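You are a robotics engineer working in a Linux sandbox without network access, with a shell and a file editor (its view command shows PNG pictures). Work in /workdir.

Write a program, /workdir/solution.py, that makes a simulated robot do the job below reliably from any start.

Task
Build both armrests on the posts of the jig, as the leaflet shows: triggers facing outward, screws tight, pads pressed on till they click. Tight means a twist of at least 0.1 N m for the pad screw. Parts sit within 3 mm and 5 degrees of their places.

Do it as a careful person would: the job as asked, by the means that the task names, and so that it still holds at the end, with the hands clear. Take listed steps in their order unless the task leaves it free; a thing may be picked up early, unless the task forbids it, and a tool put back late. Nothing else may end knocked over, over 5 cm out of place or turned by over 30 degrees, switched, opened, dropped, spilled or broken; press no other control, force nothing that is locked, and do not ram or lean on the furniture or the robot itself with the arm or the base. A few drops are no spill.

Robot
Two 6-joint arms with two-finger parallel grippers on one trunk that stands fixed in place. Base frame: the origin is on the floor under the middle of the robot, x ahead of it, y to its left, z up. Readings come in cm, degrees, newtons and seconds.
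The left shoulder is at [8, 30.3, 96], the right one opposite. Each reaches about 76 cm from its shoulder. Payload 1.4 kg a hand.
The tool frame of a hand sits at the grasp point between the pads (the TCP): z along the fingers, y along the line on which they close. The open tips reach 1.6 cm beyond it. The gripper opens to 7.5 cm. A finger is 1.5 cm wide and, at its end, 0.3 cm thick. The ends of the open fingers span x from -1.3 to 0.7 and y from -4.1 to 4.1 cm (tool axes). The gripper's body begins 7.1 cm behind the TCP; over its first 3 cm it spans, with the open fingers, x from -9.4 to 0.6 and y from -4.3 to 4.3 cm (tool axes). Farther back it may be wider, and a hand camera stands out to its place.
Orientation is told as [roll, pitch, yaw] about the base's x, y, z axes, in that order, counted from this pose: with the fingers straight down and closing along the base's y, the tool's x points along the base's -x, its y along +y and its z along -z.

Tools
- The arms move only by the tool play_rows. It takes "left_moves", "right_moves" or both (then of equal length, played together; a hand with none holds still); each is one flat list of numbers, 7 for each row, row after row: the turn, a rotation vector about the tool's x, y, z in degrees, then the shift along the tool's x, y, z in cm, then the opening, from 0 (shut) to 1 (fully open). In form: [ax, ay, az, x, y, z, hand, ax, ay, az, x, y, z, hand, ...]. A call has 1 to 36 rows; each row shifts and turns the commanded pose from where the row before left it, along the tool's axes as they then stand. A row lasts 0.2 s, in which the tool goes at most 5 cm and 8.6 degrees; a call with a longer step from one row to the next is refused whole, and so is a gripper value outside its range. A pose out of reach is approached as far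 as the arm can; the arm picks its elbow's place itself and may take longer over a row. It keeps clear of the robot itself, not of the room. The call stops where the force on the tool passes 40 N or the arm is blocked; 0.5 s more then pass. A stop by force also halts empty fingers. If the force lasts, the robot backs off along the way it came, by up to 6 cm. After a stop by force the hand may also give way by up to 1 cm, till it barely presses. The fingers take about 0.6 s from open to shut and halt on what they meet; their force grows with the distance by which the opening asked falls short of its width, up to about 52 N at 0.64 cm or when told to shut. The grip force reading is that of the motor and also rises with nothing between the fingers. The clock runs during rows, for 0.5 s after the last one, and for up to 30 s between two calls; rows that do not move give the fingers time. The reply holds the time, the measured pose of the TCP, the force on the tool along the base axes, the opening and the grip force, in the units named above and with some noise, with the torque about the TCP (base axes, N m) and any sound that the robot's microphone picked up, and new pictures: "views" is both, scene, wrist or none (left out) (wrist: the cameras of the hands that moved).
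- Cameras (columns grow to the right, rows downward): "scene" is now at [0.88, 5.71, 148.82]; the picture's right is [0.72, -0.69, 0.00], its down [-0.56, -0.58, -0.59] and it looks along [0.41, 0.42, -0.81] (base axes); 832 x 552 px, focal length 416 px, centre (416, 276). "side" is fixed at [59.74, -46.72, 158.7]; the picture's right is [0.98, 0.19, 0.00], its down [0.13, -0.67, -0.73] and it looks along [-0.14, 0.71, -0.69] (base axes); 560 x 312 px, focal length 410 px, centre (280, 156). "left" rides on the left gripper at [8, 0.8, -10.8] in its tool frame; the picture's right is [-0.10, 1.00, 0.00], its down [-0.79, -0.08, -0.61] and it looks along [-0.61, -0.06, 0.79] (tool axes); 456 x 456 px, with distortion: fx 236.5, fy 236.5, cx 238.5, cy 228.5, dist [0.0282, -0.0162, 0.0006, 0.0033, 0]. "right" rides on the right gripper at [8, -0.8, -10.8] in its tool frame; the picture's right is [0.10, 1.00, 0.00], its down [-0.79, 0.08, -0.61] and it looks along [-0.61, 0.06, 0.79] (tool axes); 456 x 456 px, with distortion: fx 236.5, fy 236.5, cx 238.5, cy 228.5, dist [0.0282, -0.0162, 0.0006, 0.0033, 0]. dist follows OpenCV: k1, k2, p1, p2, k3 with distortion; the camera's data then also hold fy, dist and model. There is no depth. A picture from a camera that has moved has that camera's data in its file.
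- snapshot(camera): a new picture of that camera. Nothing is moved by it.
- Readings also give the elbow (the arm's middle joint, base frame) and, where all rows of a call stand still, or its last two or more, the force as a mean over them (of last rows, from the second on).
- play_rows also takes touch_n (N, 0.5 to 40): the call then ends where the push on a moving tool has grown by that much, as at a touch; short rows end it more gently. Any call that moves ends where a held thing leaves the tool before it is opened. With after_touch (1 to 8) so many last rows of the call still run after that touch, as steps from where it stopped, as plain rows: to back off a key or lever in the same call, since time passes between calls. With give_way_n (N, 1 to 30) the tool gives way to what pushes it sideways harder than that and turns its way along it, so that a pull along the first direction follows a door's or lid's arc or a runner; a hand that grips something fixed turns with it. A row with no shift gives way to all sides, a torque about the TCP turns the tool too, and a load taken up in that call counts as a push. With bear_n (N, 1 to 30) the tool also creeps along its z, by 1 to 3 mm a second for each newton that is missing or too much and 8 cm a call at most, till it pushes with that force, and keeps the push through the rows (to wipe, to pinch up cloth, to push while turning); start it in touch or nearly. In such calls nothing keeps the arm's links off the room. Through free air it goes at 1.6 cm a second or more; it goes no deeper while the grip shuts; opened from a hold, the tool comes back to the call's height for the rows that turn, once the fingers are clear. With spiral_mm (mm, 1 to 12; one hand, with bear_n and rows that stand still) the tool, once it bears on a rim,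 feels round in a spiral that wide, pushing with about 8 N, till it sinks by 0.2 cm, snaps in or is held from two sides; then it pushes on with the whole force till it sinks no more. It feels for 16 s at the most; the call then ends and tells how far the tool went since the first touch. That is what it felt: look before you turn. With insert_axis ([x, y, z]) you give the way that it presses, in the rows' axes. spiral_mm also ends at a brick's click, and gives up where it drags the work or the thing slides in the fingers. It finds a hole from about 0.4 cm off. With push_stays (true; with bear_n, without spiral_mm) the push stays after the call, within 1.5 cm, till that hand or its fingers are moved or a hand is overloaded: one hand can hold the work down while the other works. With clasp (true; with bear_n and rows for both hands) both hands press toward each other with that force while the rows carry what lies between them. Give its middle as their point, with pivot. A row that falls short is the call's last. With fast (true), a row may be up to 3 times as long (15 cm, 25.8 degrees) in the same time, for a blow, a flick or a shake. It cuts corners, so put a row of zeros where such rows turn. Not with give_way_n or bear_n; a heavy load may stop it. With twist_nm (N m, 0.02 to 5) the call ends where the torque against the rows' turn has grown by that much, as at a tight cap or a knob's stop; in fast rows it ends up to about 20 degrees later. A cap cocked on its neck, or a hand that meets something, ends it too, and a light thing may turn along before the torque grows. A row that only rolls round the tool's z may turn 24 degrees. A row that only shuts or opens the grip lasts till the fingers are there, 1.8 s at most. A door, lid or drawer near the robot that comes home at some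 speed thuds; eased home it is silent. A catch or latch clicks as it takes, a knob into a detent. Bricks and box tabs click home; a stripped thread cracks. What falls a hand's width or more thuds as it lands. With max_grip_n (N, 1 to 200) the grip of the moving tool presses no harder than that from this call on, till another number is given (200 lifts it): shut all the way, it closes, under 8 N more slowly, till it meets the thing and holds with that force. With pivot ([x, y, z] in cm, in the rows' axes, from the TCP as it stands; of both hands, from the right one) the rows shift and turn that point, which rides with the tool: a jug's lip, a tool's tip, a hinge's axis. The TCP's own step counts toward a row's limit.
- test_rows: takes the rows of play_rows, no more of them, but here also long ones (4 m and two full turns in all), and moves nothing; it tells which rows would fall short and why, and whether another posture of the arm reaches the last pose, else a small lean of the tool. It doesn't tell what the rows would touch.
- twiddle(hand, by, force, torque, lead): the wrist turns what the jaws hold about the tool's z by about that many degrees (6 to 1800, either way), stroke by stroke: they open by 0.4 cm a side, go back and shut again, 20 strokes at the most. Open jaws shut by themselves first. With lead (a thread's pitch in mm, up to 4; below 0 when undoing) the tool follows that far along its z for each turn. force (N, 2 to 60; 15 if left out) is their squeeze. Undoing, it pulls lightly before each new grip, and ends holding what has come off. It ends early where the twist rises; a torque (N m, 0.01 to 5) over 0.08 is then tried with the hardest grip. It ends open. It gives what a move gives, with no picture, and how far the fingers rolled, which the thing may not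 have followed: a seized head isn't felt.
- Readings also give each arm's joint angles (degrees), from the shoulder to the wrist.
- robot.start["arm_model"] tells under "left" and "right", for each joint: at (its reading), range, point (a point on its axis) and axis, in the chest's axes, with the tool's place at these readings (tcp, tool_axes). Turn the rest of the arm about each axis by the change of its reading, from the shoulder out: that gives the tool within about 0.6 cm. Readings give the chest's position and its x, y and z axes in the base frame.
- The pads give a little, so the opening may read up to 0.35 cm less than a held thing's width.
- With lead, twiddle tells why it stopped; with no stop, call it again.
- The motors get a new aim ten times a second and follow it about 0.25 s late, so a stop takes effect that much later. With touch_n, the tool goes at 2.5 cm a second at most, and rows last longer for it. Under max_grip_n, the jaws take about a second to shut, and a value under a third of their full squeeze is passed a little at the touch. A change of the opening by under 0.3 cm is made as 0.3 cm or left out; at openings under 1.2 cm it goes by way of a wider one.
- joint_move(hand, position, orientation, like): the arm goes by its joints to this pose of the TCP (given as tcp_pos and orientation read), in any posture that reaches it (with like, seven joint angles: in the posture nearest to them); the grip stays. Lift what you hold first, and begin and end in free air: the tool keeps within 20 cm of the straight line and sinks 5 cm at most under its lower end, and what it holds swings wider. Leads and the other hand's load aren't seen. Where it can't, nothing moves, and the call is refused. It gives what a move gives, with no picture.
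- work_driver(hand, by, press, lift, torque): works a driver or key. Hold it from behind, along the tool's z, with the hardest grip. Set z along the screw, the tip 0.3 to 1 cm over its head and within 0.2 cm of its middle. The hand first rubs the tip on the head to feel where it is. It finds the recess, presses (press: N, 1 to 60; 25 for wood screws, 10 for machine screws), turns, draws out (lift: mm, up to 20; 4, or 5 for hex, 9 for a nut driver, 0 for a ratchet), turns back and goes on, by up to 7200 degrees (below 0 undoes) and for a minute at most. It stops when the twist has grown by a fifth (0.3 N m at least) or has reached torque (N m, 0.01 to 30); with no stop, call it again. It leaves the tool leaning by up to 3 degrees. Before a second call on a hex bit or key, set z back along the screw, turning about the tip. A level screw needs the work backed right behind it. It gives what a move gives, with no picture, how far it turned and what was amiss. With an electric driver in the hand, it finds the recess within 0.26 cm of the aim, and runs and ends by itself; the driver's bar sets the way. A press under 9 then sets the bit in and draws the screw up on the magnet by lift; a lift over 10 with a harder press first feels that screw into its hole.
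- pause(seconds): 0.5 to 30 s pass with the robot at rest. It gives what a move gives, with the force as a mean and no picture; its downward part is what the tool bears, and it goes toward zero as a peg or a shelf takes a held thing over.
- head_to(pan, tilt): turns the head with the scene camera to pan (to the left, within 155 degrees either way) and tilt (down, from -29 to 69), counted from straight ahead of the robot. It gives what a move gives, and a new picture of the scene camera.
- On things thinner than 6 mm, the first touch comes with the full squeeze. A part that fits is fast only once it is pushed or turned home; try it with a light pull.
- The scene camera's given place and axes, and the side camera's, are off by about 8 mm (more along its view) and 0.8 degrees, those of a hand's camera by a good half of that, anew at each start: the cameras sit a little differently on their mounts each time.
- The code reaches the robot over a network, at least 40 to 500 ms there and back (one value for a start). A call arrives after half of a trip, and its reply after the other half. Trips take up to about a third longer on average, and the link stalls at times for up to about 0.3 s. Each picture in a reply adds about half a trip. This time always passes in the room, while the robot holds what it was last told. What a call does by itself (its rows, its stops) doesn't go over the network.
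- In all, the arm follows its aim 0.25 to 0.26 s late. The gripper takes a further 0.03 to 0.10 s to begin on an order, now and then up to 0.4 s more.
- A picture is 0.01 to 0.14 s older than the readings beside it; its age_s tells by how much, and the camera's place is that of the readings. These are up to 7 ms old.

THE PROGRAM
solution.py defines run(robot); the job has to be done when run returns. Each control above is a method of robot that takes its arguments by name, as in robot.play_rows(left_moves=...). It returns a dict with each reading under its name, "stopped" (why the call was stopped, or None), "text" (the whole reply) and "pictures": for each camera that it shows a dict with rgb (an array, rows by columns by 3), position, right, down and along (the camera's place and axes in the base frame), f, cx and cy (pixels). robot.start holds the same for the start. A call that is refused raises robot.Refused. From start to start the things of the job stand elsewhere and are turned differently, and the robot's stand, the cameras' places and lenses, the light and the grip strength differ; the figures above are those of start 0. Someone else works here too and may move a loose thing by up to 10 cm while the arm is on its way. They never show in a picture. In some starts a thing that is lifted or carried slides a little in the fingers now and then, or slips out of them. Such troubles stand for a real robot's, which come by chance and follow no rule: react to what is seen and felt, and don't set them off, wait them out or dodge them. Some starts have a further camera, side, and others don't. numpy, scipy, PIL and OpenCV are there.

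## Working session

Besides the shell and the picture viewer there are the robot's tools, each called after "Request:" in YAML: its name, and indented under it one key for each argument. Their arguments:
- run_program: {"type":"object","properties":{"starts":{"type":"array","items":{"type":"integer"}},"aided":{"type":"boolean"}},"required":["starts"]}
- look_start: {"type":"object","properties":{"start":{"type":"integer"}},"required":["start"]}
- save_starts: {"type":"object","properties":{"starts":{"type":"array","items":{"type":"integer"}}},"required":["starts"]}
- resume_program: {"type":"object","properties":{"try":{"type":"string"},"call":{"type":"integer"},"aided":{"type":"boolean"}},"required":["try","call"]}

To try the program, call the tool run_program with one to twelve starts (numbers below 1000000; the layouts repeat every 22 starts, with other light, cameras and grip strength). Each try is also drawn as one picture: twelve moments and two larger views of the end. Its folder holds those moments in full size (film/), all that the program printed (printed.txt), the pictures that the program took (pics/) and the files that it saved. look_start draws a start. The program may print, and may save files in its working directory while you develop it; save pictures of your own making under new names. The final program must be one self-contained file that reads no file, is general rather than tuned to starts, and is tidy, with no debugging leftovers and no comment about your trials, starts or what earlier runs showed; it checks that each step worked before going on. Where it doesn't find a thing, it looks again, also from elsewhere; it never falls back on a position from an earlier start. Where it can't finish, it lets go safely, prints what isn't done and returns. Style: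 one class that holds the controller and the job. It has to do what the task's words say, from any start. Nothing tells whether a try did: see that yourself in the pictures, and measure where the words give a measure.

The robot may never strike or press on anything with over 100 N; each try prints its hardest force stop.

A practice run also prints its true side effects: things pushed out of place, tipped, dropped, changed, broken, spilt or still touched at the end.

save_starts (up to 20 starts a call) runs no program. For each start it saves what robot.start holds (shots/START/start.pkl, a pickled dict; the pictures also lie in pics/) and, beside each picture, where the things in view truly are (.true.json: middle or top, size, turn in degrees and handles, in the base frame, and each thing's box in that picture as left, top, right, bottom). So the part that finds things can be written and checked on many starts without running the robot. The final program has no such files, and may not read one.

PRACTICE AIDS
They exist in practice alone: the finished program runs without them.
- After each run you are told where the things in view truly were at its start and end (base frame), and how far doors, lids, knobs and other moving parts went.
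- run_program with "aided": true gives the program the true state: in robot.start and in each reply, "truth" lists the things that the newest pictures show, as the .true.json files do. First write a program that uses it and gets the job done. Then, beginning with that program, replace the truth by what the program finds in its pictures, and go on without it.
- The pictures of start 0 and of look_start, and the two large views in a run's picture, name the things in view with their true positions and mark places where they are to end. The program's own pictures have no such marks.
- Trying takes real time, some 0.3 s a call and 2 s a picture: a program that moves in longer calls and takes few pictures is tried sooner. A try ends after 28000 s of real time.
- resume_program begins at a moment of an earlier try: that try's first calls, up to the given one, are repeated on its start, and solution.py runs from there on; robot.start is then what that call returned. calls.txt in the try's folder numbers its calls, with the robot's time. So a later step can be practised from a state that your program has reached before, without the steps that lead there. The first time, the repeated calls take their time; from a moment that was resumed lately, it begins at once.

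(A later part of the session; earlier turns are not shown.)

```bash
cd /workdir; cat src/d_look.py src/g_main.py
```

```text
    # ------------------------------------------------------------ looking

    def robot_bodies(self):
        """Both arms as they stand now; returns the hands by name, and all parts that can hide something."""
        hands, parts = {}, []
        for arm in self.arms.values():
            poses = link_poses(arm, self.joints(arm))
            hand = hands[arm.name] = body('palm', poses[3], sigma=HAND_DOUBT)
            parts += [hand, body('camera', np.eye(4), hand)] + finger_bodies(hand, arm.width)
            parts += [body(kind, pose) for kind, pose in zip(('upper arm', 'forearm', 'wrist'), poses)]
        return hands, parts

    def views(self, *arms):
        """What the cameras of these hands see now."""
        hands, parts = self.robot_bodies()
        found = []
        for arm in arms:
            picture = self.reply['pictures'].get(arm.name) or self.call('snapshot', camera=arm.name)['pictures'][arm.name]
            hand = hands[arm.name]
            view = make_view(picture, body('block', arm.mount, hand), [p for p in parts if p.kind != 'camera' or p.parent is not hand])
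            view.hand, view.hands, view.arm = hand, hands, arm
            found.append(view)
        return found

    def head_view(self, pan, tilt):
        picture = self.call('head_to', pan=float(pan), tilt=float(tilt))['pictures']['scene']
        return make_view(picture, body('block', picture_pose(picture)), self.robot_bodies()[1])

    def viewpoints(self, arm, target, near, far, gap=2.0, clear=True, count=3000):
        """Joint angles from which the hand's camera looks at a point, and the ways from the point to the camera."""
        random = self.random.uniform
        outward = np.degrees(np.arctan2(target[1] - 30 * arm.side, target[0] - 6))
        tools = (rot(Z, outward + random(-50, 50, count)) @ rot(Y, random(-85, 30, count)) @ rot(X, random(-45, 45, count))
                 @ FINGERS_DOWN @ rot(Z, random(-110, 110, count)))
        rays = unit(np.c_[random(-0.25, 0.25, count), random(-0.5, -0.3, count), np.ones(count)]) * random(near, far, (count, 1))
        cameras = tools @ arm.mount
        tools[:, :3, 3] = target - cameras[:, :3, 3] - (cameras[:, :3, :3] @ rays[..., None])[..., 0]
        q = inverse(arm, tools)
        q = q[joint_room(q) > 2]
        eyes = (forward(arm, q) @ arm.mount)[:, :3, 3]
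        if clear:
            hands, parts = self.robot_bodies()
            partner = [(part, 0.2) for part in parts if hands[self.other(arm).name] in lineage(part)]
            free = ~hidden(eyes, target, partner + [(thing, -0.05) for thing in self.things if thing.kind not in SHINY])
            q, eyes = q[free], eyes[free]
        q, eyes = q[:450], eyes[:450]
        gaps = [self.clearance(arm, q[k:k + 150], max(arm.width, arm.opening)) for k in range(0, len(q), 150)]
        free = np.concatenate(gaps + [[]]) > gap
        return q[free], eyes[free] - target

    def go_and_look(self, arm, goal):
        self.travel(arm, goal, hold=3, views='wrist')
        return self.views(arm)[0]

    def trust(self, arm, hand):
        """Till its next long move, reckon the arm's pose from where a fit has found its hand."""
        arm.base = world(hand) @ inv(hand.pose) @ arm.base

    def park(self, *arms):
        for arm in arms:
            if abs(self.joints(arm) - PARKED).max() > 8:
                self.travel(arm, PARKED)

    # ------------------------------------------------------------ the bench

    def find_jig(self, view):
        """The jig in a picture, starting from its red clamp; None if it isn't there."""
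        best, least = None, 0.6
        for spots in patches(view, (view.colour[..., 0] > 0.7) & (view.colour[..., 1] > -0.2), 40, TABLE + 2.5):
            centre = spots.mean(0)
            _, spread, axes = np.linalg.svd(spots - centre, full_matrices=False)
            length, width = spread[:2] * np.sqrt(12 / len(spots))
            if 5 < length < 12 and 1.5 < width < 4.5 and norm(centre[:2]) < 95:
                ahead = axes[0] * np.sign(axes[0] @ centre)
                jig = body('jig', flat(*centre[:2], np.degrees(np.arctan2(ahead[1], ahead[0]))), sigma=[2, 2, 2, 3, 3, 6])
                seen, share = fit([(view, jig)], [jig], (10, 8, 6, 4, 3, 2, 2), 6)[0]
                if seen > 150 and share > least:
                    best, least = jig, share
        return best

    def set_up(self):
        """Find the jig and the driver, and note what stands round the working area."""
        self.things = [zone(np.eye(4), (10, 100, -100, 100, 0, TABLE + 10))]
        self.park(*self.arms.values())
        pan, tilt = self.robot.start['head pan, tilt']
        for turn in (0, 25, -25, 50, -50):
            view = self.head_view(pan + turn, tilt)
            jig = self.find_jig(view)
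            if jig:
                break
        else:
            raise Trouble('the jig was not found')
        eye, seen = world(view.camera)[:3, 3], world(jig)
        centre = eye + (seen[:3, 3] - eye) * (TABLE - eye[2]) / (seen[2, 3] - eye[2])
        self.jig = body('jig', flat(*centre[:2], yaw_of(seen)))
        self.things += [self.jig, zone(self.jig.pose, *SURROUNDINGS)]
        self.find_driver()
        self.calibrate()
        del self.things[0]
        grid = np.array(list(itertools.product(*(np.arange(*span, 2.0) for span in WORKING_AREA.T), [0.4])))
        cells = apply(self.jig.pose, grid)
        self.cells = cells[(np.hypot(cells[:, 0] - 6, abs(cells[:, 1]) - 30) < 76) & (cells[:, 0] > 20)]
        self.posts = [Record(side=side, parts={}, plan={}, tight=set()) for side in (1, -1)]
        for post, kind in itertools.product(self.posts, ('column', 'plate')):
            seat = self.seats(kind, post)[0]
            post.plan[kind] = body(kind, seat.host.pose @ seat.offset)

    def overview(self):
        """The head camera's view of the working area, set true by the jig."""
        self.park(*self.arms.values())
        x, y = self.jig.pose[:2, 3]
        view = self.head_view(np.degrees(np.arctan2(y, x)) + self.random.uniform(-6, 6), 55)
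        view.camera.sigma = 0.8
        fit([(view, self.jig)], self.things, (8, 6, 4, 3, 2, 2), 8)
        accept(view.camera)
        view.camera.sigma = None
        return view

    def find_driver(self):
        for _ in range(3):
            view = self.overview()
            for spots in patches(view, (view.colour[..., 1] > 0.55) & (view.colour[..., 0] < 0), 150, TABLE + 17.5):
                if norm(spots.mean(0) - self.jig.pose[:3, 3]) < 45:
                    foot = body('block', flat(*spots.mean(0)[:2], yaw_of(self.jig.pose)), sigma=[2, 2, 0.05, 0.1, 0.1, 2])
                    pair = [body('driver', DRIVER_STOWED, foot), body('holder', np.eye(4), foot)]
                    if fit([(view, item) for item in pair], pair, (8, 6, 4, 3, 2, 2), 5)[:, 1].min() > 0.6:
                        self.driver, self.holder = (body(item.kind, world(item)) for item in pair)
                        self.things += [self.driver, self.holder]
                        return
        raise Trouble('the electric driver was not found')

    # ------------------------------------------------------------ calibration

    def calibrate(self):
        """Learn where the arms and their cameras truly are, from pictures of the jig and of the fingers."""
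        records, guess = [], np.zeros(len(CALIBRATION_DOUBT))
        for arm in self.arms.values():
            self.park(self.other(arm))
            options, rays = self.viewpoints(arm, apply(self.jig.pose, [-3, 0, 3]), 22, 40, 3)
            rays, novelty, taken, fingers = unit(rays), 0, 0, []
            for opening in (7.5, 6, 4.5, 3.2) * 4:
                k = np.argmax((novelty if taken else rays[:, 2]) - 0.0015 * norm(options - self.joints(arm)))
                change = np.minimum(norm(rays - rays[k]), 0.6) + 0.003 * np.minimum(norm(options - options[k]), 100)
                novelty = np.minimum(novelty, change) if taken else change
                arm.opening = opening
                view = self.go_and_look(arm, inverse(arm, forward(Record(side=arm.side, base=arm.base), options[k])))
                if len(fingers) < 4:
                    fingers.append((view, arm.width))
                    self.place_camera(arm, fingers)
                jig = self.sight_jig(view)
                if jig:
                    records.append(Record(arm=arm, read=arm.read, slack=arm.slack / arm.backlash.clip(1e-6), seen=inv(world(view.camera)) @ world(jig),
                                          weight=np.linalg.cholesky(np.linalg.inv(jig.covariance + np.diag(VIEW_NOISE) ** 2)).T))
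                    guess = self.solve_calibration(records, guess)
                    taken += 1
                else:
                    rays[k, 2] = -9
                if taken == 10:
                    break
            if taken < 5:
                raise Trouble('the %s camera could not be calibrated' % arm.name)

    def place_camera(self, arm, pictures):
        """Find where a hand's camera sits from pictures of its fingers, given as (view, opening)."""
        results = []
        for x, y in sorted(itertools.product((0, -0.6, 0.6), repeat=2), key=norm):
            camera = body('block', arm.given_mount @ shift(x, y), sigma=[0.4, 0.4, 0.7, 0.3, 0.3, 0.3])
            views = [Record(**{**vars(view), 'camera': camera, 'robot_parts': finger_bodies(None, width)}) for view, width in pictures]
            share = fit([(view, finger) for view in views for finger in view.robot_parts[:2]], [], (6, 4, 3, 2, 2), 6)[:, 1].mean()
            results.append((share, world(camera)))
            if share > 0.9:
                break
        arm.given_mount = max(results, key=first)[1]
        self.note('camera', len(results), max(results, key=first)[0], arm.given_mount[:3, 3])

    def sight_jig(self, view):
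        """The jig as a hand's camera sees it, though the camera's pose be some degrees off; None if it can't be made out."""
        clamp, nudge = apply(self.jig.pose, [0, 0, 2.3]), np.zeros(3)
        red = patches(view, (view.colour[..., 0] > 0.7) & (view.colour[..., 1] > -0.2), 150, clamp[2])
        red = [spots for spots in red if norm(spots.mean(0) - clamp) < 7]
        if red:
            nudge = np.vstack(red).mean(0) - clamp
        for offset, turn, slide in ((0, 0, 8), (1, 0, 10), (1, 4, 10), (1, -4, 10), (1, 0, 20), (1, 8, 14), (1, -8, 14)):
            jig = body('jig', shift(*offset * nudge) @ self.jig.pose @ rot(Z, turn), sigma=[2, 2, 2, 4, 4, 4])
            seen, share = fit([(view, jig)], [jig], (10, 8, 6, 4, 3, 2, 2), slide)[0]
            if seen > 150 and share > 0.72:
                return jig
        return None

    def solve_calibration(self, records, guess):
        """Fit joint offsets, shoulders and camera mounts so that all sightings put the jig in one place."""
        def models(x):
            away = self.jig.pose @ inv(self.jig.pose @ flat(*x[:3], 0))
            for arm, p in zip(self.arms.values(), x[3:].reshape(2, -1)):
                yield arm, Record(side=arm.side, offset=p[:6], base=away @ arm.nominal.base @ from_step(SHOULDER_SAG + p[6:12]),
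                                  mount=arm.given_mount @ from_step(p[12:18]), backlash=BACKLASH + [p[18], 0, 0, 0, 0, 0])

        def misses(x):
            found = [x / CALIBRATION_DOUBT]
            for arm, model in models(x):
                own = [(r.read + model.offset + r.slack * model.backlash, r.seen, r.weight) for r in records if r.arm is arm]
                if own:
                    q, seen, weights = map(np.array, zip(*own))
                    found.append((weights @ to_step(inv(self.jig.pose) @ forward(model, q) @ model.mount @ seen)[..., None]).ravel())
            return np.concatenate(found)

        best = least_squares(misses, guess, loss='soft_l1', f_scale=2, x_scale=CALIBRATION_DOUBT, max_nfev=15).x
        for arm, model in models(best):
            vars(arm).update(vars(model), usual_base=model.base, backlash=abs(model.backlash))
        return best

    # ------------------------------------------------------------ loose parts

    def loose(self, kind):
        return [thing for thing in self.things if thing.kind == kind and thing.loose]

    def forget(self, thing):
        self.things = [other for other in self.things if other is not thing]

    def take_stock(self, view, centre, reach):
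        """Bring the list of loose parts up to date with what a view shows round a place; notes which of them it shows for sure."""
        view.hand.sigma, view.shown = None, []
        eye = world(view.camera)[:3, 3]
        earlier = [thing for thing in self.things if thing.loose and norm(thing.pose[:2, 3] - centre[:2]) < reach]
        known = [thing for thing in self.things if thing not in earlier]
        for kind in LOOKS:
            for score, pose in detect(view, kind, known, centre, reach, 4 + 4 * (kind in SHINY), 9):
                distance = norm(pose[:3, 3] - eye)
                place = apply(inv(self.jig.pose), pose[:3, 3])
                sure = kind not in SHINY or distance < 32
                if not (WORKING_AREA[0] < place[:2]).all() or not (place[:2] < WORKING_AREA[1]).all():
                    continue
                if not sure:
                    good = score > (0.15 if kind == 'screw' else 0.25)
                elif score > 0.25:
                    pose, share = recognise(view, kind, pose, known)
                    good = share > 0.68 and score + share > 1.15
                else:
                    good = False
                if good:
                    twin = min((t for t in earlier if t.kind == kind), key=lambda t: norm(t.pose[:2, 3] - pose[:2, 3]), default=None)
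                    if twin is None or norm(twin.pose[:2, 3] - pose[:2, 3]) > (1.8 if kind in SHINY else 4):
                        twin = body(kind, pose)
                        twin.loose, twin.distance = True, np.inf
                        self.things.append(twin)
                    else:
                        earlier.remove(twin)
                    if distance < max(twin.distance, PARTS[kind].distance + 6):
                        twin.pose, twin.distance, twin.score = pose, distance, score
                    twin.sure |= sure
                    known.append(twin)
                    view.shown += [twin] * sure
        for thing in earlier:
            middle = apply(thing.pose, [PARTS[thing.kind].middle])
            if in_view(view, middle, known)[0] and norm(middle[0] - eye) < (max(thing.distance + 10, 32) if thing.kind in SHINY else 150):
                self.things.remove(thing)
        view.hand.sigma = HAND_DOUBT
        self.note('stock', centre[:2], [(t.kind[:3], *t.pose[:2, 3].round().astype(int).tolist(), round(t.score, 2)) for t in known if t.loose and (t in view.shown or reach > 20)])

    def survey(self):
        """Take stock of the whole working area with the head camera."""
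        view = self.overview()
        view.hand = Record()
        self.take_stock(view, apply(self.jig.pose, [-5, 0, 0]), 60)
        self.unseen = np.where(in_view(view, self.cells, self.things), 0.1, 1.0)

    def examine(self, place, distance):
        """Look down on a place from close by, and take stock there; returns the view, if there is a way to one."""
        self.unseen[norm(self.cells - place) < 10] *= 0.5
        for extra in (0, 7, 15):
            options = []
            for arm in self.arms.values():
                if not arm.held:
                    q, rays = self.viewpoints(arm, place, distance - 3 + extra, distance + 3 + extra)
                    merits = np.minimum(unit(rays)[:, 2], 0.93) + 0.1 * np.sign(place[1]) * arm.side - 0.0007 * norm(q - self.joints(arm))
                    options += [(merit + self.random.uniform(0, 0.05), arm, goal) for merit, goal in zip(merits, q)]
            if options and (max(options, key=first)[0] > 0.5 or extra == 15):
                _, arm, goal = max(options, key=first)
                self.park(self.other(arm))
                arm.opening = FULL_OPENING
                view = self.go_and_look(arm, goal)
                self.take_stock(view, place, 13)
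                near = (norm(self.cells - place) < 12) & (norm(self.cells - world(view.camera)[:3, 3]) < 31)
                self.unseen[near & in_view(view, self.cells, self.things)] *= 0.05
                return view
        return None

    def look_at(self, thing):
        """See a loose thing anew from close by; returns the view and the thing, which is None if it is not there."""
        place = apply(thing.pose, PARTS[thing.kind].middle)
        place[2] = place_beads(thing.pose, box_beads(BOXES[thing.kind]))[:, 2].max() + 0.1
        for _ in range(1 + thing.sure):
            view = self.examine(place, PARTS[thing.kind].distance)
            seen = [other for other in view.shown if other.kind == thing.kind] if view else []
            if seen:
                break
        if thing not in seen:
            self.forget(thing)
        return view, min(seen, key=lambda other: norm(other.pose[:3, 3] - place), default=None)

    def locate(self, kind, count, sweep=True):
        """Look about till so many loose parts of a kind are known for sure; returns whether they are."""
        while sum(thing.sure for thing in self.loose(kind)) < count:
            guesses = [thing for thing in self.loose(kind) if not thing.sure]
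            free = box_gap(np.c_[self.cells, np.zeros(len(self.cells))][:, None], *self.obstacles()) > 0.2
            hopes = (norm(self.cells[:, None] - self.cells) < 9) @ (self.unseen * free)
            if guesses:
                self.look_at(max(guesses, key=lambda thing: thing.score))
            elif sweep and hopes.max() > 1.2:
                self.examine(self.cells[(hopes * free).argmax()], 20)
            else:
                return False
        return True


    # ------------------------------------------------------------ the job

    def take_inventory(self):
        """Find all loose parts; a screw may also lie in a plate."""
        self.survey()
        for kind in ('pad', 'column', 'plate', 'trigger', 'spring'):
            self.locate(kind, 2)
        if not self.locate('screw', 4, sweep=False):
            riders = 0
            for plate in self.loose('plate'):
                view, plate = self.look_at(plate)
                riders += bool(plate and self.rider(view, plate))
            if not self.locate('screw', 4 - riders):
                self.doubtful = self.loose('plate')
        self.things = [thing for thing in self.things if thing.sure or not thing.loose]

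    def rider(self, view, plate):
        """The end of a plate near which a screw lies in it, or 0."""
        if sum(thing.sure for thing in self.loose('screw')) >= 4 or plate.tries > 4:
            return 0
        strength, place = clutter(view, plate, [thing for thing in self.things if thing is not plate])
        self.note('clutter', strength, place, pictures=[(view, [plate])])
        return np.copysign(1, place) if strength > 0.06 or plate in self.doubtful else 0

    def gather(self, step):
        """Bring those parts of later steps into the open that the growing armrests would put out of reach."""
        for thing in [thing for thing in self.things if thing.loose and thing.sure and thing.tries < 3]:
            before = STEPS[:STEPS.index(thing.kind)]
            if step not in before or thing not in self.things or norm(thing.pose[:2, 3] - self.jig.pose[:2, 3]) > 28:
                continue
            present, grasps = self.things, list(twisted_grasps(thing))
            now = self.pick_costs(thing, grasps).min()
            self.things = [other for other in present if not (other.loose and other.kind in before)] + [
                part for post in self.posts for kind, part in post.plan.items() if kind in before]
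            later = self.pick_costs(thing, grasps).min()
            self.things = present
            if later > max(now + 0.3, 1.3):
                self.note('GATHER', thing.kind, thing.pose[:2, 3], now, later)
                self.attempt(lambda: self.carry(*self.look_at(thing), False))

    def carry(self, view, thing, direct=True):
        """Take a part that a view has just shown one move nearer to its seat."""
        if thing is None:
            raise Trouble('a part is no longer where it was')
        thing.tries += 1
        end = self.rider(view, thing) if thing.kind == 'plate' and direct else 0
        move = self.choose_move(thing, self.open_seats(thing.kind), direct and not end)
        self.note('MOVE', thing.kind, thing.pose[:2, 3], move.arm.name, move.cost, move.seat and (move.seat.post.side, move.seat.name), bool(move.grasp.twists), inverse(move.arm, thing.pose @ move.grasp.approach), inverse(move.arm, move.target @ move.grasp.pose))
        self.pick(move.arm, thing, move.grasp)
        if move.seat:
            self.insert(move.arm, move.seat, move.grasp.release)
            return
        if end:
            self.doubtful = [plate for plate in self.doubtful if plate is not thing]
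            self.tip_out(move.arm, end, move.target[:3, 3])
        self.put_down(move.arm, move.target)
        if end:
            self.survey()
            self.locate('screw', 4, sweep=False)

    def attempt(self, action):
        """Do something; if it goes wrong, free the hands and look over the bench again. Returns whether it went well."""
        try:
            action()
            return True
        except Missing:
            raise
        except Trouble as trouble:
            print('Trying again:', trouble)
            self.note('TROUBLE', trouble)
            self.free_hands()
            self.survey()
            return False

    def free_hands(self):
        """Draw the hands back from whatever they are near, and put away what they hold."""
        for arm in self.arms.values():
            if arm.held and arm.width < 0.25:
                self.forget(arm.held)
                arm.held = None
            for _ in range(5):
                higher = shift(z=2) @ self.tool(arm)
                if self.clearance(arm, self.joints(arm), partner=False) < 1 and joint_room(inverse(arm, higher)) > 0:
                    self.line(arm, higher, learn=0)
        for arm in self.arms.values():
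            if arm.held is self.driver is not None:
                self.stow_driver(arm)
            elif arm.held:
                self.park(self.other(arm))
                self.set_aside(arm)

    def mount_all(self, kind):
        """Bring parts of one kind to all their seats."""
        self.gather(kind)
        for _ in range(7 * PARTS[kind].count):
            if not self.open_seats(kind):
                return
            self.attempt(lambda: self.carry(*self.find(kind)))
            self.checkpoint(kind + str(self.n))
            self.press_pads()
        if self.open_seats(kind):
            raise Trouble('a %s could not be mounted' % kind)

    def press_pads(self):
        for post in self.posts:
            if 'pad' in post.parts and 'pad' not in post.tight:
                if not any(self.attempt(lambda: self.press_home(post.parts['pad'])) for _ in range(2)):
                    raise Trouble('a pad did not click')
                post.tight.add('pad')

    def tighten(self):
        """Drive home all screws that are not yet tight."""
        screws = [(post, hole) for post in self.posts for hole in holes(post) if hole not in post.tight]
        if screws:
            arm = self.draw_driver([self.seats('bit', *screw) for screw in screws])
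            for post, hole in screws:
                for _ in range(3):
                    seats = self.seats('bit', post, hole)
                    seat = seats[self.best_pose(arm, [seat.host.pose @ seat.offset for seat in seats], seats[0].part.entry + 1.5)]
                    self.set_bit(arm, seat)
                    if self.run_screw(arm, seat):
                        post.tight.add(hole)
                        self.note('TIGHT', post.side, hole)
                        break
                else:
                    raise Trouble('a screw does not come tight')
            self.stow_driver(arm)

    def build(self):
        if not self.posts:
            self.set_up()
            self.checkpoint('setup')
        if not hasattr(self, 'doubtful'):
            self.doubtful = []
            self.take_inventory()
            self.checkpoint('inventory')
        for kind in STEPS[:-1]:
            if self.open_seats(kind):
                self.mount_all(kind)
        if not any(self.attempt(self.tighten) for _ in range(3)):
            raise Trouble('the screws could not be tightened')
        self.checkpoint('tight')
        self.mount_all('pad')
        self.park(*self.arms.values())
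```

```bash
cd /workdir; cat src/e_plan.py src/f_job.py | cut -c1-200 | head -330
```

```text
    # ------------------------------------------------------------ choosing grasps

    def grasp_costs(self, arm, thing, tools, openings, rise):
        """The cost of each tool pose at a thing, to be reached from rise above; infinite where it is impossible."""
        low, high = inverse(arm, tools), inverse(arm, shift(z=rise) @ tools)
        room = np.minimum(joint_room(low), joint_room(high))
        costs = np.full(room.shape, np.inf)
        for opening in np.unique(openings):
            chosen = np.argwhere((room > 0) & (np.asarray(openings) == opening))
            for k in range(0, len(chosen), 150):
                at = tuple(chosen[k:k + 150].T)
                gap = self.clearance(arm, low[at], opening, [thing], table=False, load=False, partner=False)
                tips = apply(tools[at], FINGER[:, :3])[..., 2].min(-1) - TABLE
                tilt = np.degrees(np.arccos(-tools[at][:, 2, 2]))
                cost = (0.08 * np.maximum(12 - room[at], 0) + 1.5 * np.maximum(0.9 - gap, 0)
                        + 0.04 * np.maximum(62 - high[at][:, 2], 0) + 0.02 * np.maximum(tilt - 25, 0) + 0.003 * abs(low[at][:, 5]))
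                costs[at] = np.where((gap > 0.12) & (tips > 0.03), cost, np.inf)
        return costs

    def pick_costs(self, thing, grasps):
        """The cost of taking a thing from where it lies, for each arm (rows) and grasp (columns)."""
        tools = thing.pose @ np.array([grasp.approach for grasp in grasps])
        level = np.where(abs(tools[:, 2, 1]) < 0.1, [grasp.cost for grasp in grasps], np.inf)
        return np.array([level + self.grasp_costs(arm, thing, tools, [grasp.opening for grasp in grasps], 3.5) for arm in self.arms.values()])

    def put_costs(self, arm, thing, poses, grasps, rise, release=False):
        """The cost of holding a thing at each pose (rows) with each grasp (columns)."""
        tools = shift(z=[release * grasp.release for grasp in grasps]) @ (np.array(poses)[:, None] @ [grasp.pose for grasp in grasps])
        return self.grasp_costs(arm, thing, tools, [grasp.width + 0.9 for grasp in grasps], rise)

    def best_pose(self, arm, poses, rise):
        """The index of the pose to which the arm best brings what it holds."""
        costs = self.put_costs(arm, arm.held, poses, [grasp(inv(arm.grip), arm.width)], rise)[:, 0]
        if not np.isfinite(costs.min()):
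            raise Trouble('the %s cannot be brought to a place' % arm.held.kind)
        return costs.argmin()

    def staging_poses(self, thing):
        """Poses on free parts of the table where a thing can be put down to be gripped anew."""
        rest = RESTS[thing.kind][0][0]
        yaws = np.arange(0, 360, 15 if thing.kind == 'screw' else 30)
        spheres, boxes = box_beads(BOXES[thing.kind]), self.obstacles([thing])
        spots = []
        for x, y in itertools.product(np.arange(-32, -4, 4), np.arange(-28, 29, 4)):
            spot = apply(self.jig.pose, [x, y, 0])
            poses = flat(spot[0], spot[1], yaws) @ rest
            gaps = box_gap(place_beads(poses, spheres), *boxes)
            if spot[0] > 26 and (x < -16 or abs(y) > 20) and gaps.max() > 2.5:
                spots.append((min(gaps.mean(), 6), spot, poses[gaps > 2.5]))
        chosen = []
        for _, spot, poses in sorted(spots, key=first, reverse=True):
            if all(norm(spot - taken) > 7 for taken, _ in chosen):
                chosen.append((spot, poses))
        if not chosen:
            raise Trouble('there is no room to put a %s down' % thing.kind)
        return np.concatenate([poses for _, poses in chosen])

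    def choose_move(self, thing, seats, direct=True):
        """The first carry of the cheapest way to one of the seats: arm, grasp, and the seat or a pose on the table."""
        grasps, arms = GRASPS[thing.kind], list(self.arms.values())
        pairs = list(itertools.product(arms, grasps))

        def table(poses, *rise):
            return np.hstack([self.put_costs(arm, thing, poses, grasps, *rise) for arm in arms])

        targets = [seat.host.pose @ seat.offset for seat in seats]
        picks, puts = self.pick_costs(thing, grasps).ravel(), 2 * table(targets, PARTS[thing.kind].entry + 1.5, True)
        options = picks + puts + (0 if direct else np.inf)
        if not options.min() < puts.min() + 3:
            stages = self.staging_poses(thing)
            staged = table(stages, 3.5)
            again = staged + [grasp.cost for _, grasp in pairs]
            onward = (again + puts.min(0)).min(1)
            onward = np.minimum(onward, 3 + (again + (staged + onward[:, None]).min(0)).min(1))
            if picks.min() > 1.2:
                rough = list(twisted_grasps(thing))
                costs = self.pick_costs(thing, rough)
                best = [np.unravel_index(k, costs.shape) for k in np.argsort(costs.ravel())[:12]]
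                pairs += [(arms[a], rough[g]) for a, g in best]
                picks = np.r_[picks, [costs[at] + 0.5 for at in best]]
                staged = np.hstack([staged] + [self.put_costs(arms[a], thing, stages, [rough[g]], 3.5) for a, g in best])
                options = np.pad(options, ((0, 0), (0, len(best))), constant_values=np.inf)
            options = np.vstack([options, picks + staged + onward[:, None] + 3])
            targets += list(stages)
        if not np.isfinite(options.min()):
            raise Trouble('no grasp brings the %s to its place' % thing.kind)
        row, column = np.unravel_index(options.argmin(), options.shape)
        return Record(arm=pairs[column][0], grasp=pairs[column][1], target=targets[row],
                      seat=seats[row] if row < len(seats) else None, cost=options.min())

    # ------------------------------------------------------------ handling parts

    def find(self, kind):
        """A loose part of this kind, and the close view in which it has just been seen."""
        for _ in range(6):
            if not any(thing.sure for thing in self.loose(kind)):
                self.survey()
                self.locate(kind, 1)
            known = [thing for thing in self.loose(kind) if thing.sure]
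            if not known:
                break
            view, thing = self.look_at(min(known, key=lambda thing: thing.tries))
            if thing:
                return view, thing
        raise Missing('no %s was found' % kind)

    def pick(self, arm, thing, grasp):
        kind = thing.kind
        self.park(self.other(arm))
        above = inverse(arm, shift(z=3.5) @ thing.pose @ grasp.approach)
        arm.opening = next((opening for opening in (7.5, 6, 4.5, 3) if opening > grasp.opening
                            and self.clearance(arm, above, opening) > 1), grasp.opening)
        view = self.go_and_look(arm, above)
        others = [t for t in self.things if t is not thing]
        options = []
        for pose in [thing.pose] + [pose for _, pose in detect(view, kind, others, thing.pose[:3, 3], 1.5, int(kind in SHINY), 9)]:
            part = resting(kind, shift(*(pose - thing.pose)[:2, 3]) @ thing.pose, 0.5, 3)
            view.hand.step = np.zeros(6)
            share = fit([(view, part)], others + [part], (4, 3, 2, 2), 5)[0, 1]
            options.append((share, world(part), view.hand.step))
        share, pose, view.hand.step = max(options, key=first)
        self.note('pre-grasp', np.array([o[0] for o in options]), pose[:3,3]-thing.pose[:3,3], view.hand.step, pictures=[(view, [body(kind, pose)])])
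        if share < 0.5:
            raise Trouble('the %s is no longer where it was' % kind)
        thing.pose = pose
        self.trust(arm, view.hand)
        goal = thing.pose @ grasp.approach
        self.jaws(arm, grasp.opening)
        self.line(arm, shift(z=0.6) @ goal)
        self.settle(arm, goal, FINGERTIPS, -0.12, 0.12, 0.08)
        miss = to_step(inv(self.tool(arm)) @ goal)
        self.jaws(arm, 0, PARTS[kind].squeeze)
        arm.held, arm.grip, arm.grip_width = thing, from_step(miss * [1, 0, 1, 0, 1, 0]) @ inv(grasp.pose), grasp.width
        self.note('gripped', miss, arm.width, self.reply[arm.name + '_grasp_force'])
        self.line(arm, shift(z=3.5) @ goal, learn=0)
        if grasp.twists and kind == 'screw':
            arm.grip_width = max(arm.width, 0.7)
        self.check_grip(arm)

    def check_grip(self, arm):
        if abs(arm.width - arm.grip_width + 0.1) > 0.4:
            raise Trouble('the %s is not in the fingers as it should be' % arm.held.kind)

    def release(self, arm, way):
        """Open the fingers a little and draw the hand back."""
        arm.held = None
        self.jaws(arm, arm.width + 0.9)
        self.line(arm, shift(*way) @ self.tool(arm), learn=0, hold=2)

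    def put_down(self, arm, pose):
        goal = pose @ inv(arm.grip)
        goal = shift(z=max(0, TABLE + 0.06 - apply(goal, FINGER[:, :3])[:, 2].min())) @ goal
        self.travel(arm, shift(z=3) @ goal)
        self.line(arm, shift(z=0.4) @ goal)
        self.settle(arm, goal, FINGERTIPS, 0.1, 0.5, 0.2)
        height = apply(self.tool(arm), FINGERTIPS)[2] - apply(goal, FINGERTIPS)[2]
        self.probe(arm, FINGERTIPS, height + 0.1, height - 0.2)
        arm.held.pose, arm.held.distance = pose, np.inf
        self.release(arm, [0, 0, 3.5])

    def set_aside(self, arm):
        stages = self.staging_poses(arm.held)
        self.put_down(arm, stages[self.best_pose(arm, shift(z=0.3) @ stages, 3.2)])

    def tip_out(self, arm, end, away):
        """Tilt the held plate over a free spot, clear of a place, so that what lies in it slides off one end."""
        stages = self.staging_poses(arm.held)
        stages = stages[norm(stages[:, :2, 3] - away[:2]) > 10]
        options, boxes = [], self.obstacles([arm.held])
        for side, low in itertools.product((1, -1), repeat=2):
            corner = shift(2 * side, 7 * low)
            tilts = np.array([shift(z=0.7) @ shift(x=2 * side) @ rot(X, -low * angle) @ rot(Y, side * min(angle, 18)) @ inv(corner)
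                              for angle in range(0, 61, 10)])
            poses = stages[:, None] @ tilts
            costs = self.put_costs(arm, arm.held, poses.reshape(-1, 4, 4), [grasp(inv(arm.grip), arm.width)], 1).reshape(len(stages), -1)
            room = box_gap(np.c_[apply(stages, [0, 3 * low, 0.5]), np.zeros(len(stages))][:, None], *boxes)
            for path, cost in zip(poses, costs.max(1) + (low != end) + 0.2 * np.maximum(9 - room, 0) + self.random.uniform(0, 0.6, len(stages))):
                options.append((cost, path @ inv(arm.grip)))
        for cost, path in sorted(options, key=first)[:40]:
            if np.isfinite(cost) and self.clearance(arm, inverse(arm, path), partner=False).min() > 0.4:
                self.travel(arm, shift(z=2.5) @ path[0])
                self.drive(arm, inverse(arm, path).repeat(2, 0), learn=0)
                self.play(arm, [arm.aim + (-1) ** k * np.array([0, 0, 0, 1.5, 1.5, 4]) for k in range(8)] + [arm.aim], hold=3)
                self.note('tipped', cost, arm.held.pose[:3, 3])
                self.line(arm, shift(z=1) @ path[-1], learn=0)
                return
        raise Trouble('there is no room to tip the plate out')

    def post_observer(self, arm, part):
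        """Bring the other hand's camera to where it best adds to what this hand's camera tells of a part."""
        observer, marks = self.other(arm), np.array(PARTS[part.kind].marks)
        observer.opening = FULL_OPENING
        hands, parts = self.robot_bodies()
        parts = [piece for piece in parts if hands[arm.name] in lineage(piece)]

        def telling(viewer, q):
            camera = body('block', forward(viewer, q) @ viewer.mount)
            blockers = [piece for piece in parts if piece.kind != 'camera' or viewer is observer]
            return information(Record(**{**vars(viewer.lens), 'camera': camera, 'robot_parts': blockers}), part, self.things)

        def doubt(q):
            covariance = np.linalg.inv(own + telling(observer, q))
            levers = np.vstack([np.c_[np.eye(3), np.radians(np.cross(np.eye(3), mark)).T] for mark in marks])
            return np.diag(levers @ covariance @ levers.T) @ np.tile([1, 1, 0.3], len(marks))

        own = telling(arm, self.joints(arm)) + np.diag(np.array([0.3, 0.3, 0.3, 4, 4, 4]) ** -2.0)
        for near, far in ((13, 22), (20, 34)):
            options, rays = self.viewpoints(observer, apply(world(part), marks.mean(0)), near, far, clear=False)
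            options = options[unit(rays)[:, 2] > 0.2]
            if len(options) > 3:
                self.travel(observer, min(options[:70], key=doubt))
                return

    def measure(self, arm, host):
        """Find from both hands' cameras how the held part sits in the fingers, and where the hand is against the host."""
        views = self.views(arm, self.other(arm))
        hand = views[0].hand
        held = loosened(arm.held.kind, arm.grip, GRIP_DOUBT, shift(0.1, 0, 1.1), hand)
        fixed = [thing for thing in self.things if not thing.loose and thing.kind in ('jig', 'column', 'trigger', 'plate', 'holder')]
        bodies = [thing if thing is self.jig else loosened(thing.kind, thing.usual, SEAT_DOUBT, thing.usual @ shift(*PARTS[thing.kind].middle))
                  for thing in fixed]
        fingers = [part for part in views[1].robot_parts if part.kind == 'finger' and part.parent is hand]
        others = bodies + [held] + [thing for thing in self.things if thing not in fixed + [arm.held]]
        fit([(views[1], item) for item in bodies], others, (4, 3), 4)
        carried = [(view, held) for view in views] + [(views[1], finger) for finger in fingers]
        search(carried + [(views[0], item) for item in bodies], others, [hand, held.parent])
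        results = fit(carried + [(view, item) for view in views for item in bodies], others, (3, 3, 2, 2))
        self.note('measured', results[:4], held.parent.step, hand.step, views[1].hand.step, bodies[fixed.index(host)].parent and bodies[fixed.index(host)].parent.step,
                  pictures=[(view, bodies + [held] + fingers) for view in views])
        for thing, item in zip(fixed, bodies):
            thing.pose = world(item)
        arm.grip = inv(world(hand)) @ world(held)
        for view in views:
            self.trust(view.arm, view.hand)
        arm.held.pose = world(held)

    def miss(self, arm, seat):
        """Where the leading point of the held part is, counted from its place."""
        mark = PARTS[arm.held.kind].marks[0]
        return apply(inv(seat.host.pose) @ self.tool(arm) @ arm.grip, mark) - apply(seat.offset, mark)

    def over(self, arm, seat, height, aside=(0, 0)):
        """The tool pose that holds the part over its seat."""
        return seat.host.pose @ shift(*aside, height) @ seat.offset @ inv(arm.grip)

    def tip(self, arm):
        return apply(arm.grip, PARTS[arm.held.kind].marks[0])

    def hover(self, arm, seat, height, aside=(0, 0), highest=0.7, lowest=0.12):
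        """Bring the held part, by eye, to where a dip of the shoulder lands it at this height over its seat."""
        part = seat.part
        for _ in range(4):
            self.settle(arm, self.over(arm, seat, height, aside), self.tip(arm), lowest, highest, part.aim, 4, part.turn)
            self.measure(arm, seat.host)
            self.note('hover', self.miss(arm, seat), to_step(inv(seat.host.pose @ seat.offset) @ arm.held.pose)[3:])
            if self.settle(arm, self.over(arm, seat, height, aside), self.tip(arm), lowest - 0.07, highest + 0.2, 1.25 * part.aim, 0, 1.5 * part.turn):
                return

    def approach(self, arm, seat):
        """Carry the held part to just over its seat, with the other hand's camera looking on."""
        self.travel(arm, self.over(arm, seat, seat.part.entry + 1.5))
        self.check_grip(arm)
        self.post_observer(arm, arm.held)
        self.measure(arm, seat.host)
        self.line(arm, self.over(arm, seat, seat.part.entry + 0.7))

    def enter(self, arm, seat):
        """Feel the held part into the mouth of its seat."""
        part = seat.part
        self.approach(arm, seat)
        for aside in SEARCH:
            self.hover(arm, seat, part.mouth, aside, 0.7 + part.entry - part.mouth, 0.12 + part.entry - part.mouth)
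            height = self.miss(arm, seat)[2]
            self.probe(arm, self.tip(arm), height - part.mouth + 0.33, height - part.entry - 0.1)
            self.note('probed', self.miss(arm, seat))
            if self.miss(arm, seat)[2] < part.mouth - 0.16:
                return
            self.hoist(arm, self.tip(arm), part.entry + 0.45 - self.miss(arm, seat)[2])
        raise Trouble('the %s does not go in' % arm.held.kind)

    def lay_plate(self, arm, seat):
        """With the spring in the plate's middle hole, lay the plate so that its screw holes lie over the column's."""
        for _ in range(4):
            self.hoist(arm, self.tip(arm), 0.3 - self.miss(arm, seat)[2])
            self.hover(arm, seat, 0, highest=0.5)
            self.probe(arm, self.tip(arm), self.miss(arm, seat)[2] + 0.05, self.miss(arm, seat)[2] - 0.2)
            self.measure(arm, seat.host)
            self.note('laid', self.misfit(arm.held, seat))
            if self.misfit(arm.held, seat)[0] < 0.08:
                return

    def seat_pad(self, arm, seat):
        """Hook the pad's pocket over one corner of the plate, draw it against the plate's end and side, and level it."""
        def askew(side, end, roll, pitch, across, along, height=0):
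            return (seat.host.pose @ seat.offset @ shift(-1.9 * side, 7 * end, 1.1 + height) @ rot(Y, side * roll) @ rot(X, -end * pitch)
                    @ shift(side * (1.9 + across), end * (along - 7)) @ inv(arm.grip))

        self.approach(arm, seat)
        corners = sorted(itertools.product((1, -1), repeat=2), key=lambda signs: -joint_room(inverse(arm, askew(*signs, 6, 2.5, 0, 0, 0.9))))
        for side, end in corners:
            point, axes = self.tip(arm), (seat.host.pose @ seat.offset)[:3, :3] * [side, end, 1]
            self.line(arm, askew(side, end, 6, 2.5, 0.3, 0.3, 0.9))
            self.settle(arm, askew(side, end, 6, 2.5, 0.3, 0.3), point, 0.6, 1.1, 0.08, 4, 0.6)
            for pose, force in (((6, 2.5, 0.3, 0.3), [0, 0, -3]), ((6, 2.5, 0.3, 0), [0, -3, -2.5]), ((6, 0, 0.3, 0), [0, -2.5, -3]),
                                ((6, 0, 0, 0), [-4, 0, -3]), ((0, 0, 0, 0, -0.5), [-3, 0, -5]), ((0, 0, 0, 0, -0.9), [0, 0, -6])):
                self.lean(arm, askew(side, end, *pose), point, axes @ force)
            self.lean(arm, self.tool(arm), point, [0, 0, -1], 2)
            self.measure(arm, seat.host)
            self.note('pad', self.misfit(arm.held, seat))
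            if self.misfit(arm.held, seat)[1] < 0.55:
                return
            self.line(arm, self.over(arm, seat, seat.part.entry + 0.8), learn=0)
            self.check_grip(arm)
            self.measure(arm, seat.host)
        raise Trouble('the pad does not go onto its plate')

    def press_home(self, pad):
        """Press on the middle of a pad with shut fingers, harder each time, till it clicks."""
        point, top, options = [0.1, 0, 1.5], apply(pad.pose, [0, 0, 2.72]), []
        tools = np.array([pinch(*top, heading, tilt) for heading in range(-80, 81, 10) for tilt in range(0, 61, 4)])
        for arm in self.arms.values():
            for tool, cost in zip(tools, self.grasp_costs(arm, pad, tools, 0, 2.5)):
                if np.isfinite(cost):
                    q = inverse(arm, tool)
                    way = apply(tool, point) - link_poses(arm, q)[2][:3, 3]
                    force = np.r_[way[:2] / max(-way[2], norm(way[:2]) / 0.4), -1]
                    options.append((cost + 30 * abs(self.lead(arm, q, (point, force))).max(), arm, tool, force))
        if not options:
            raise Trouble('no hand reaches the top of the pad')
```

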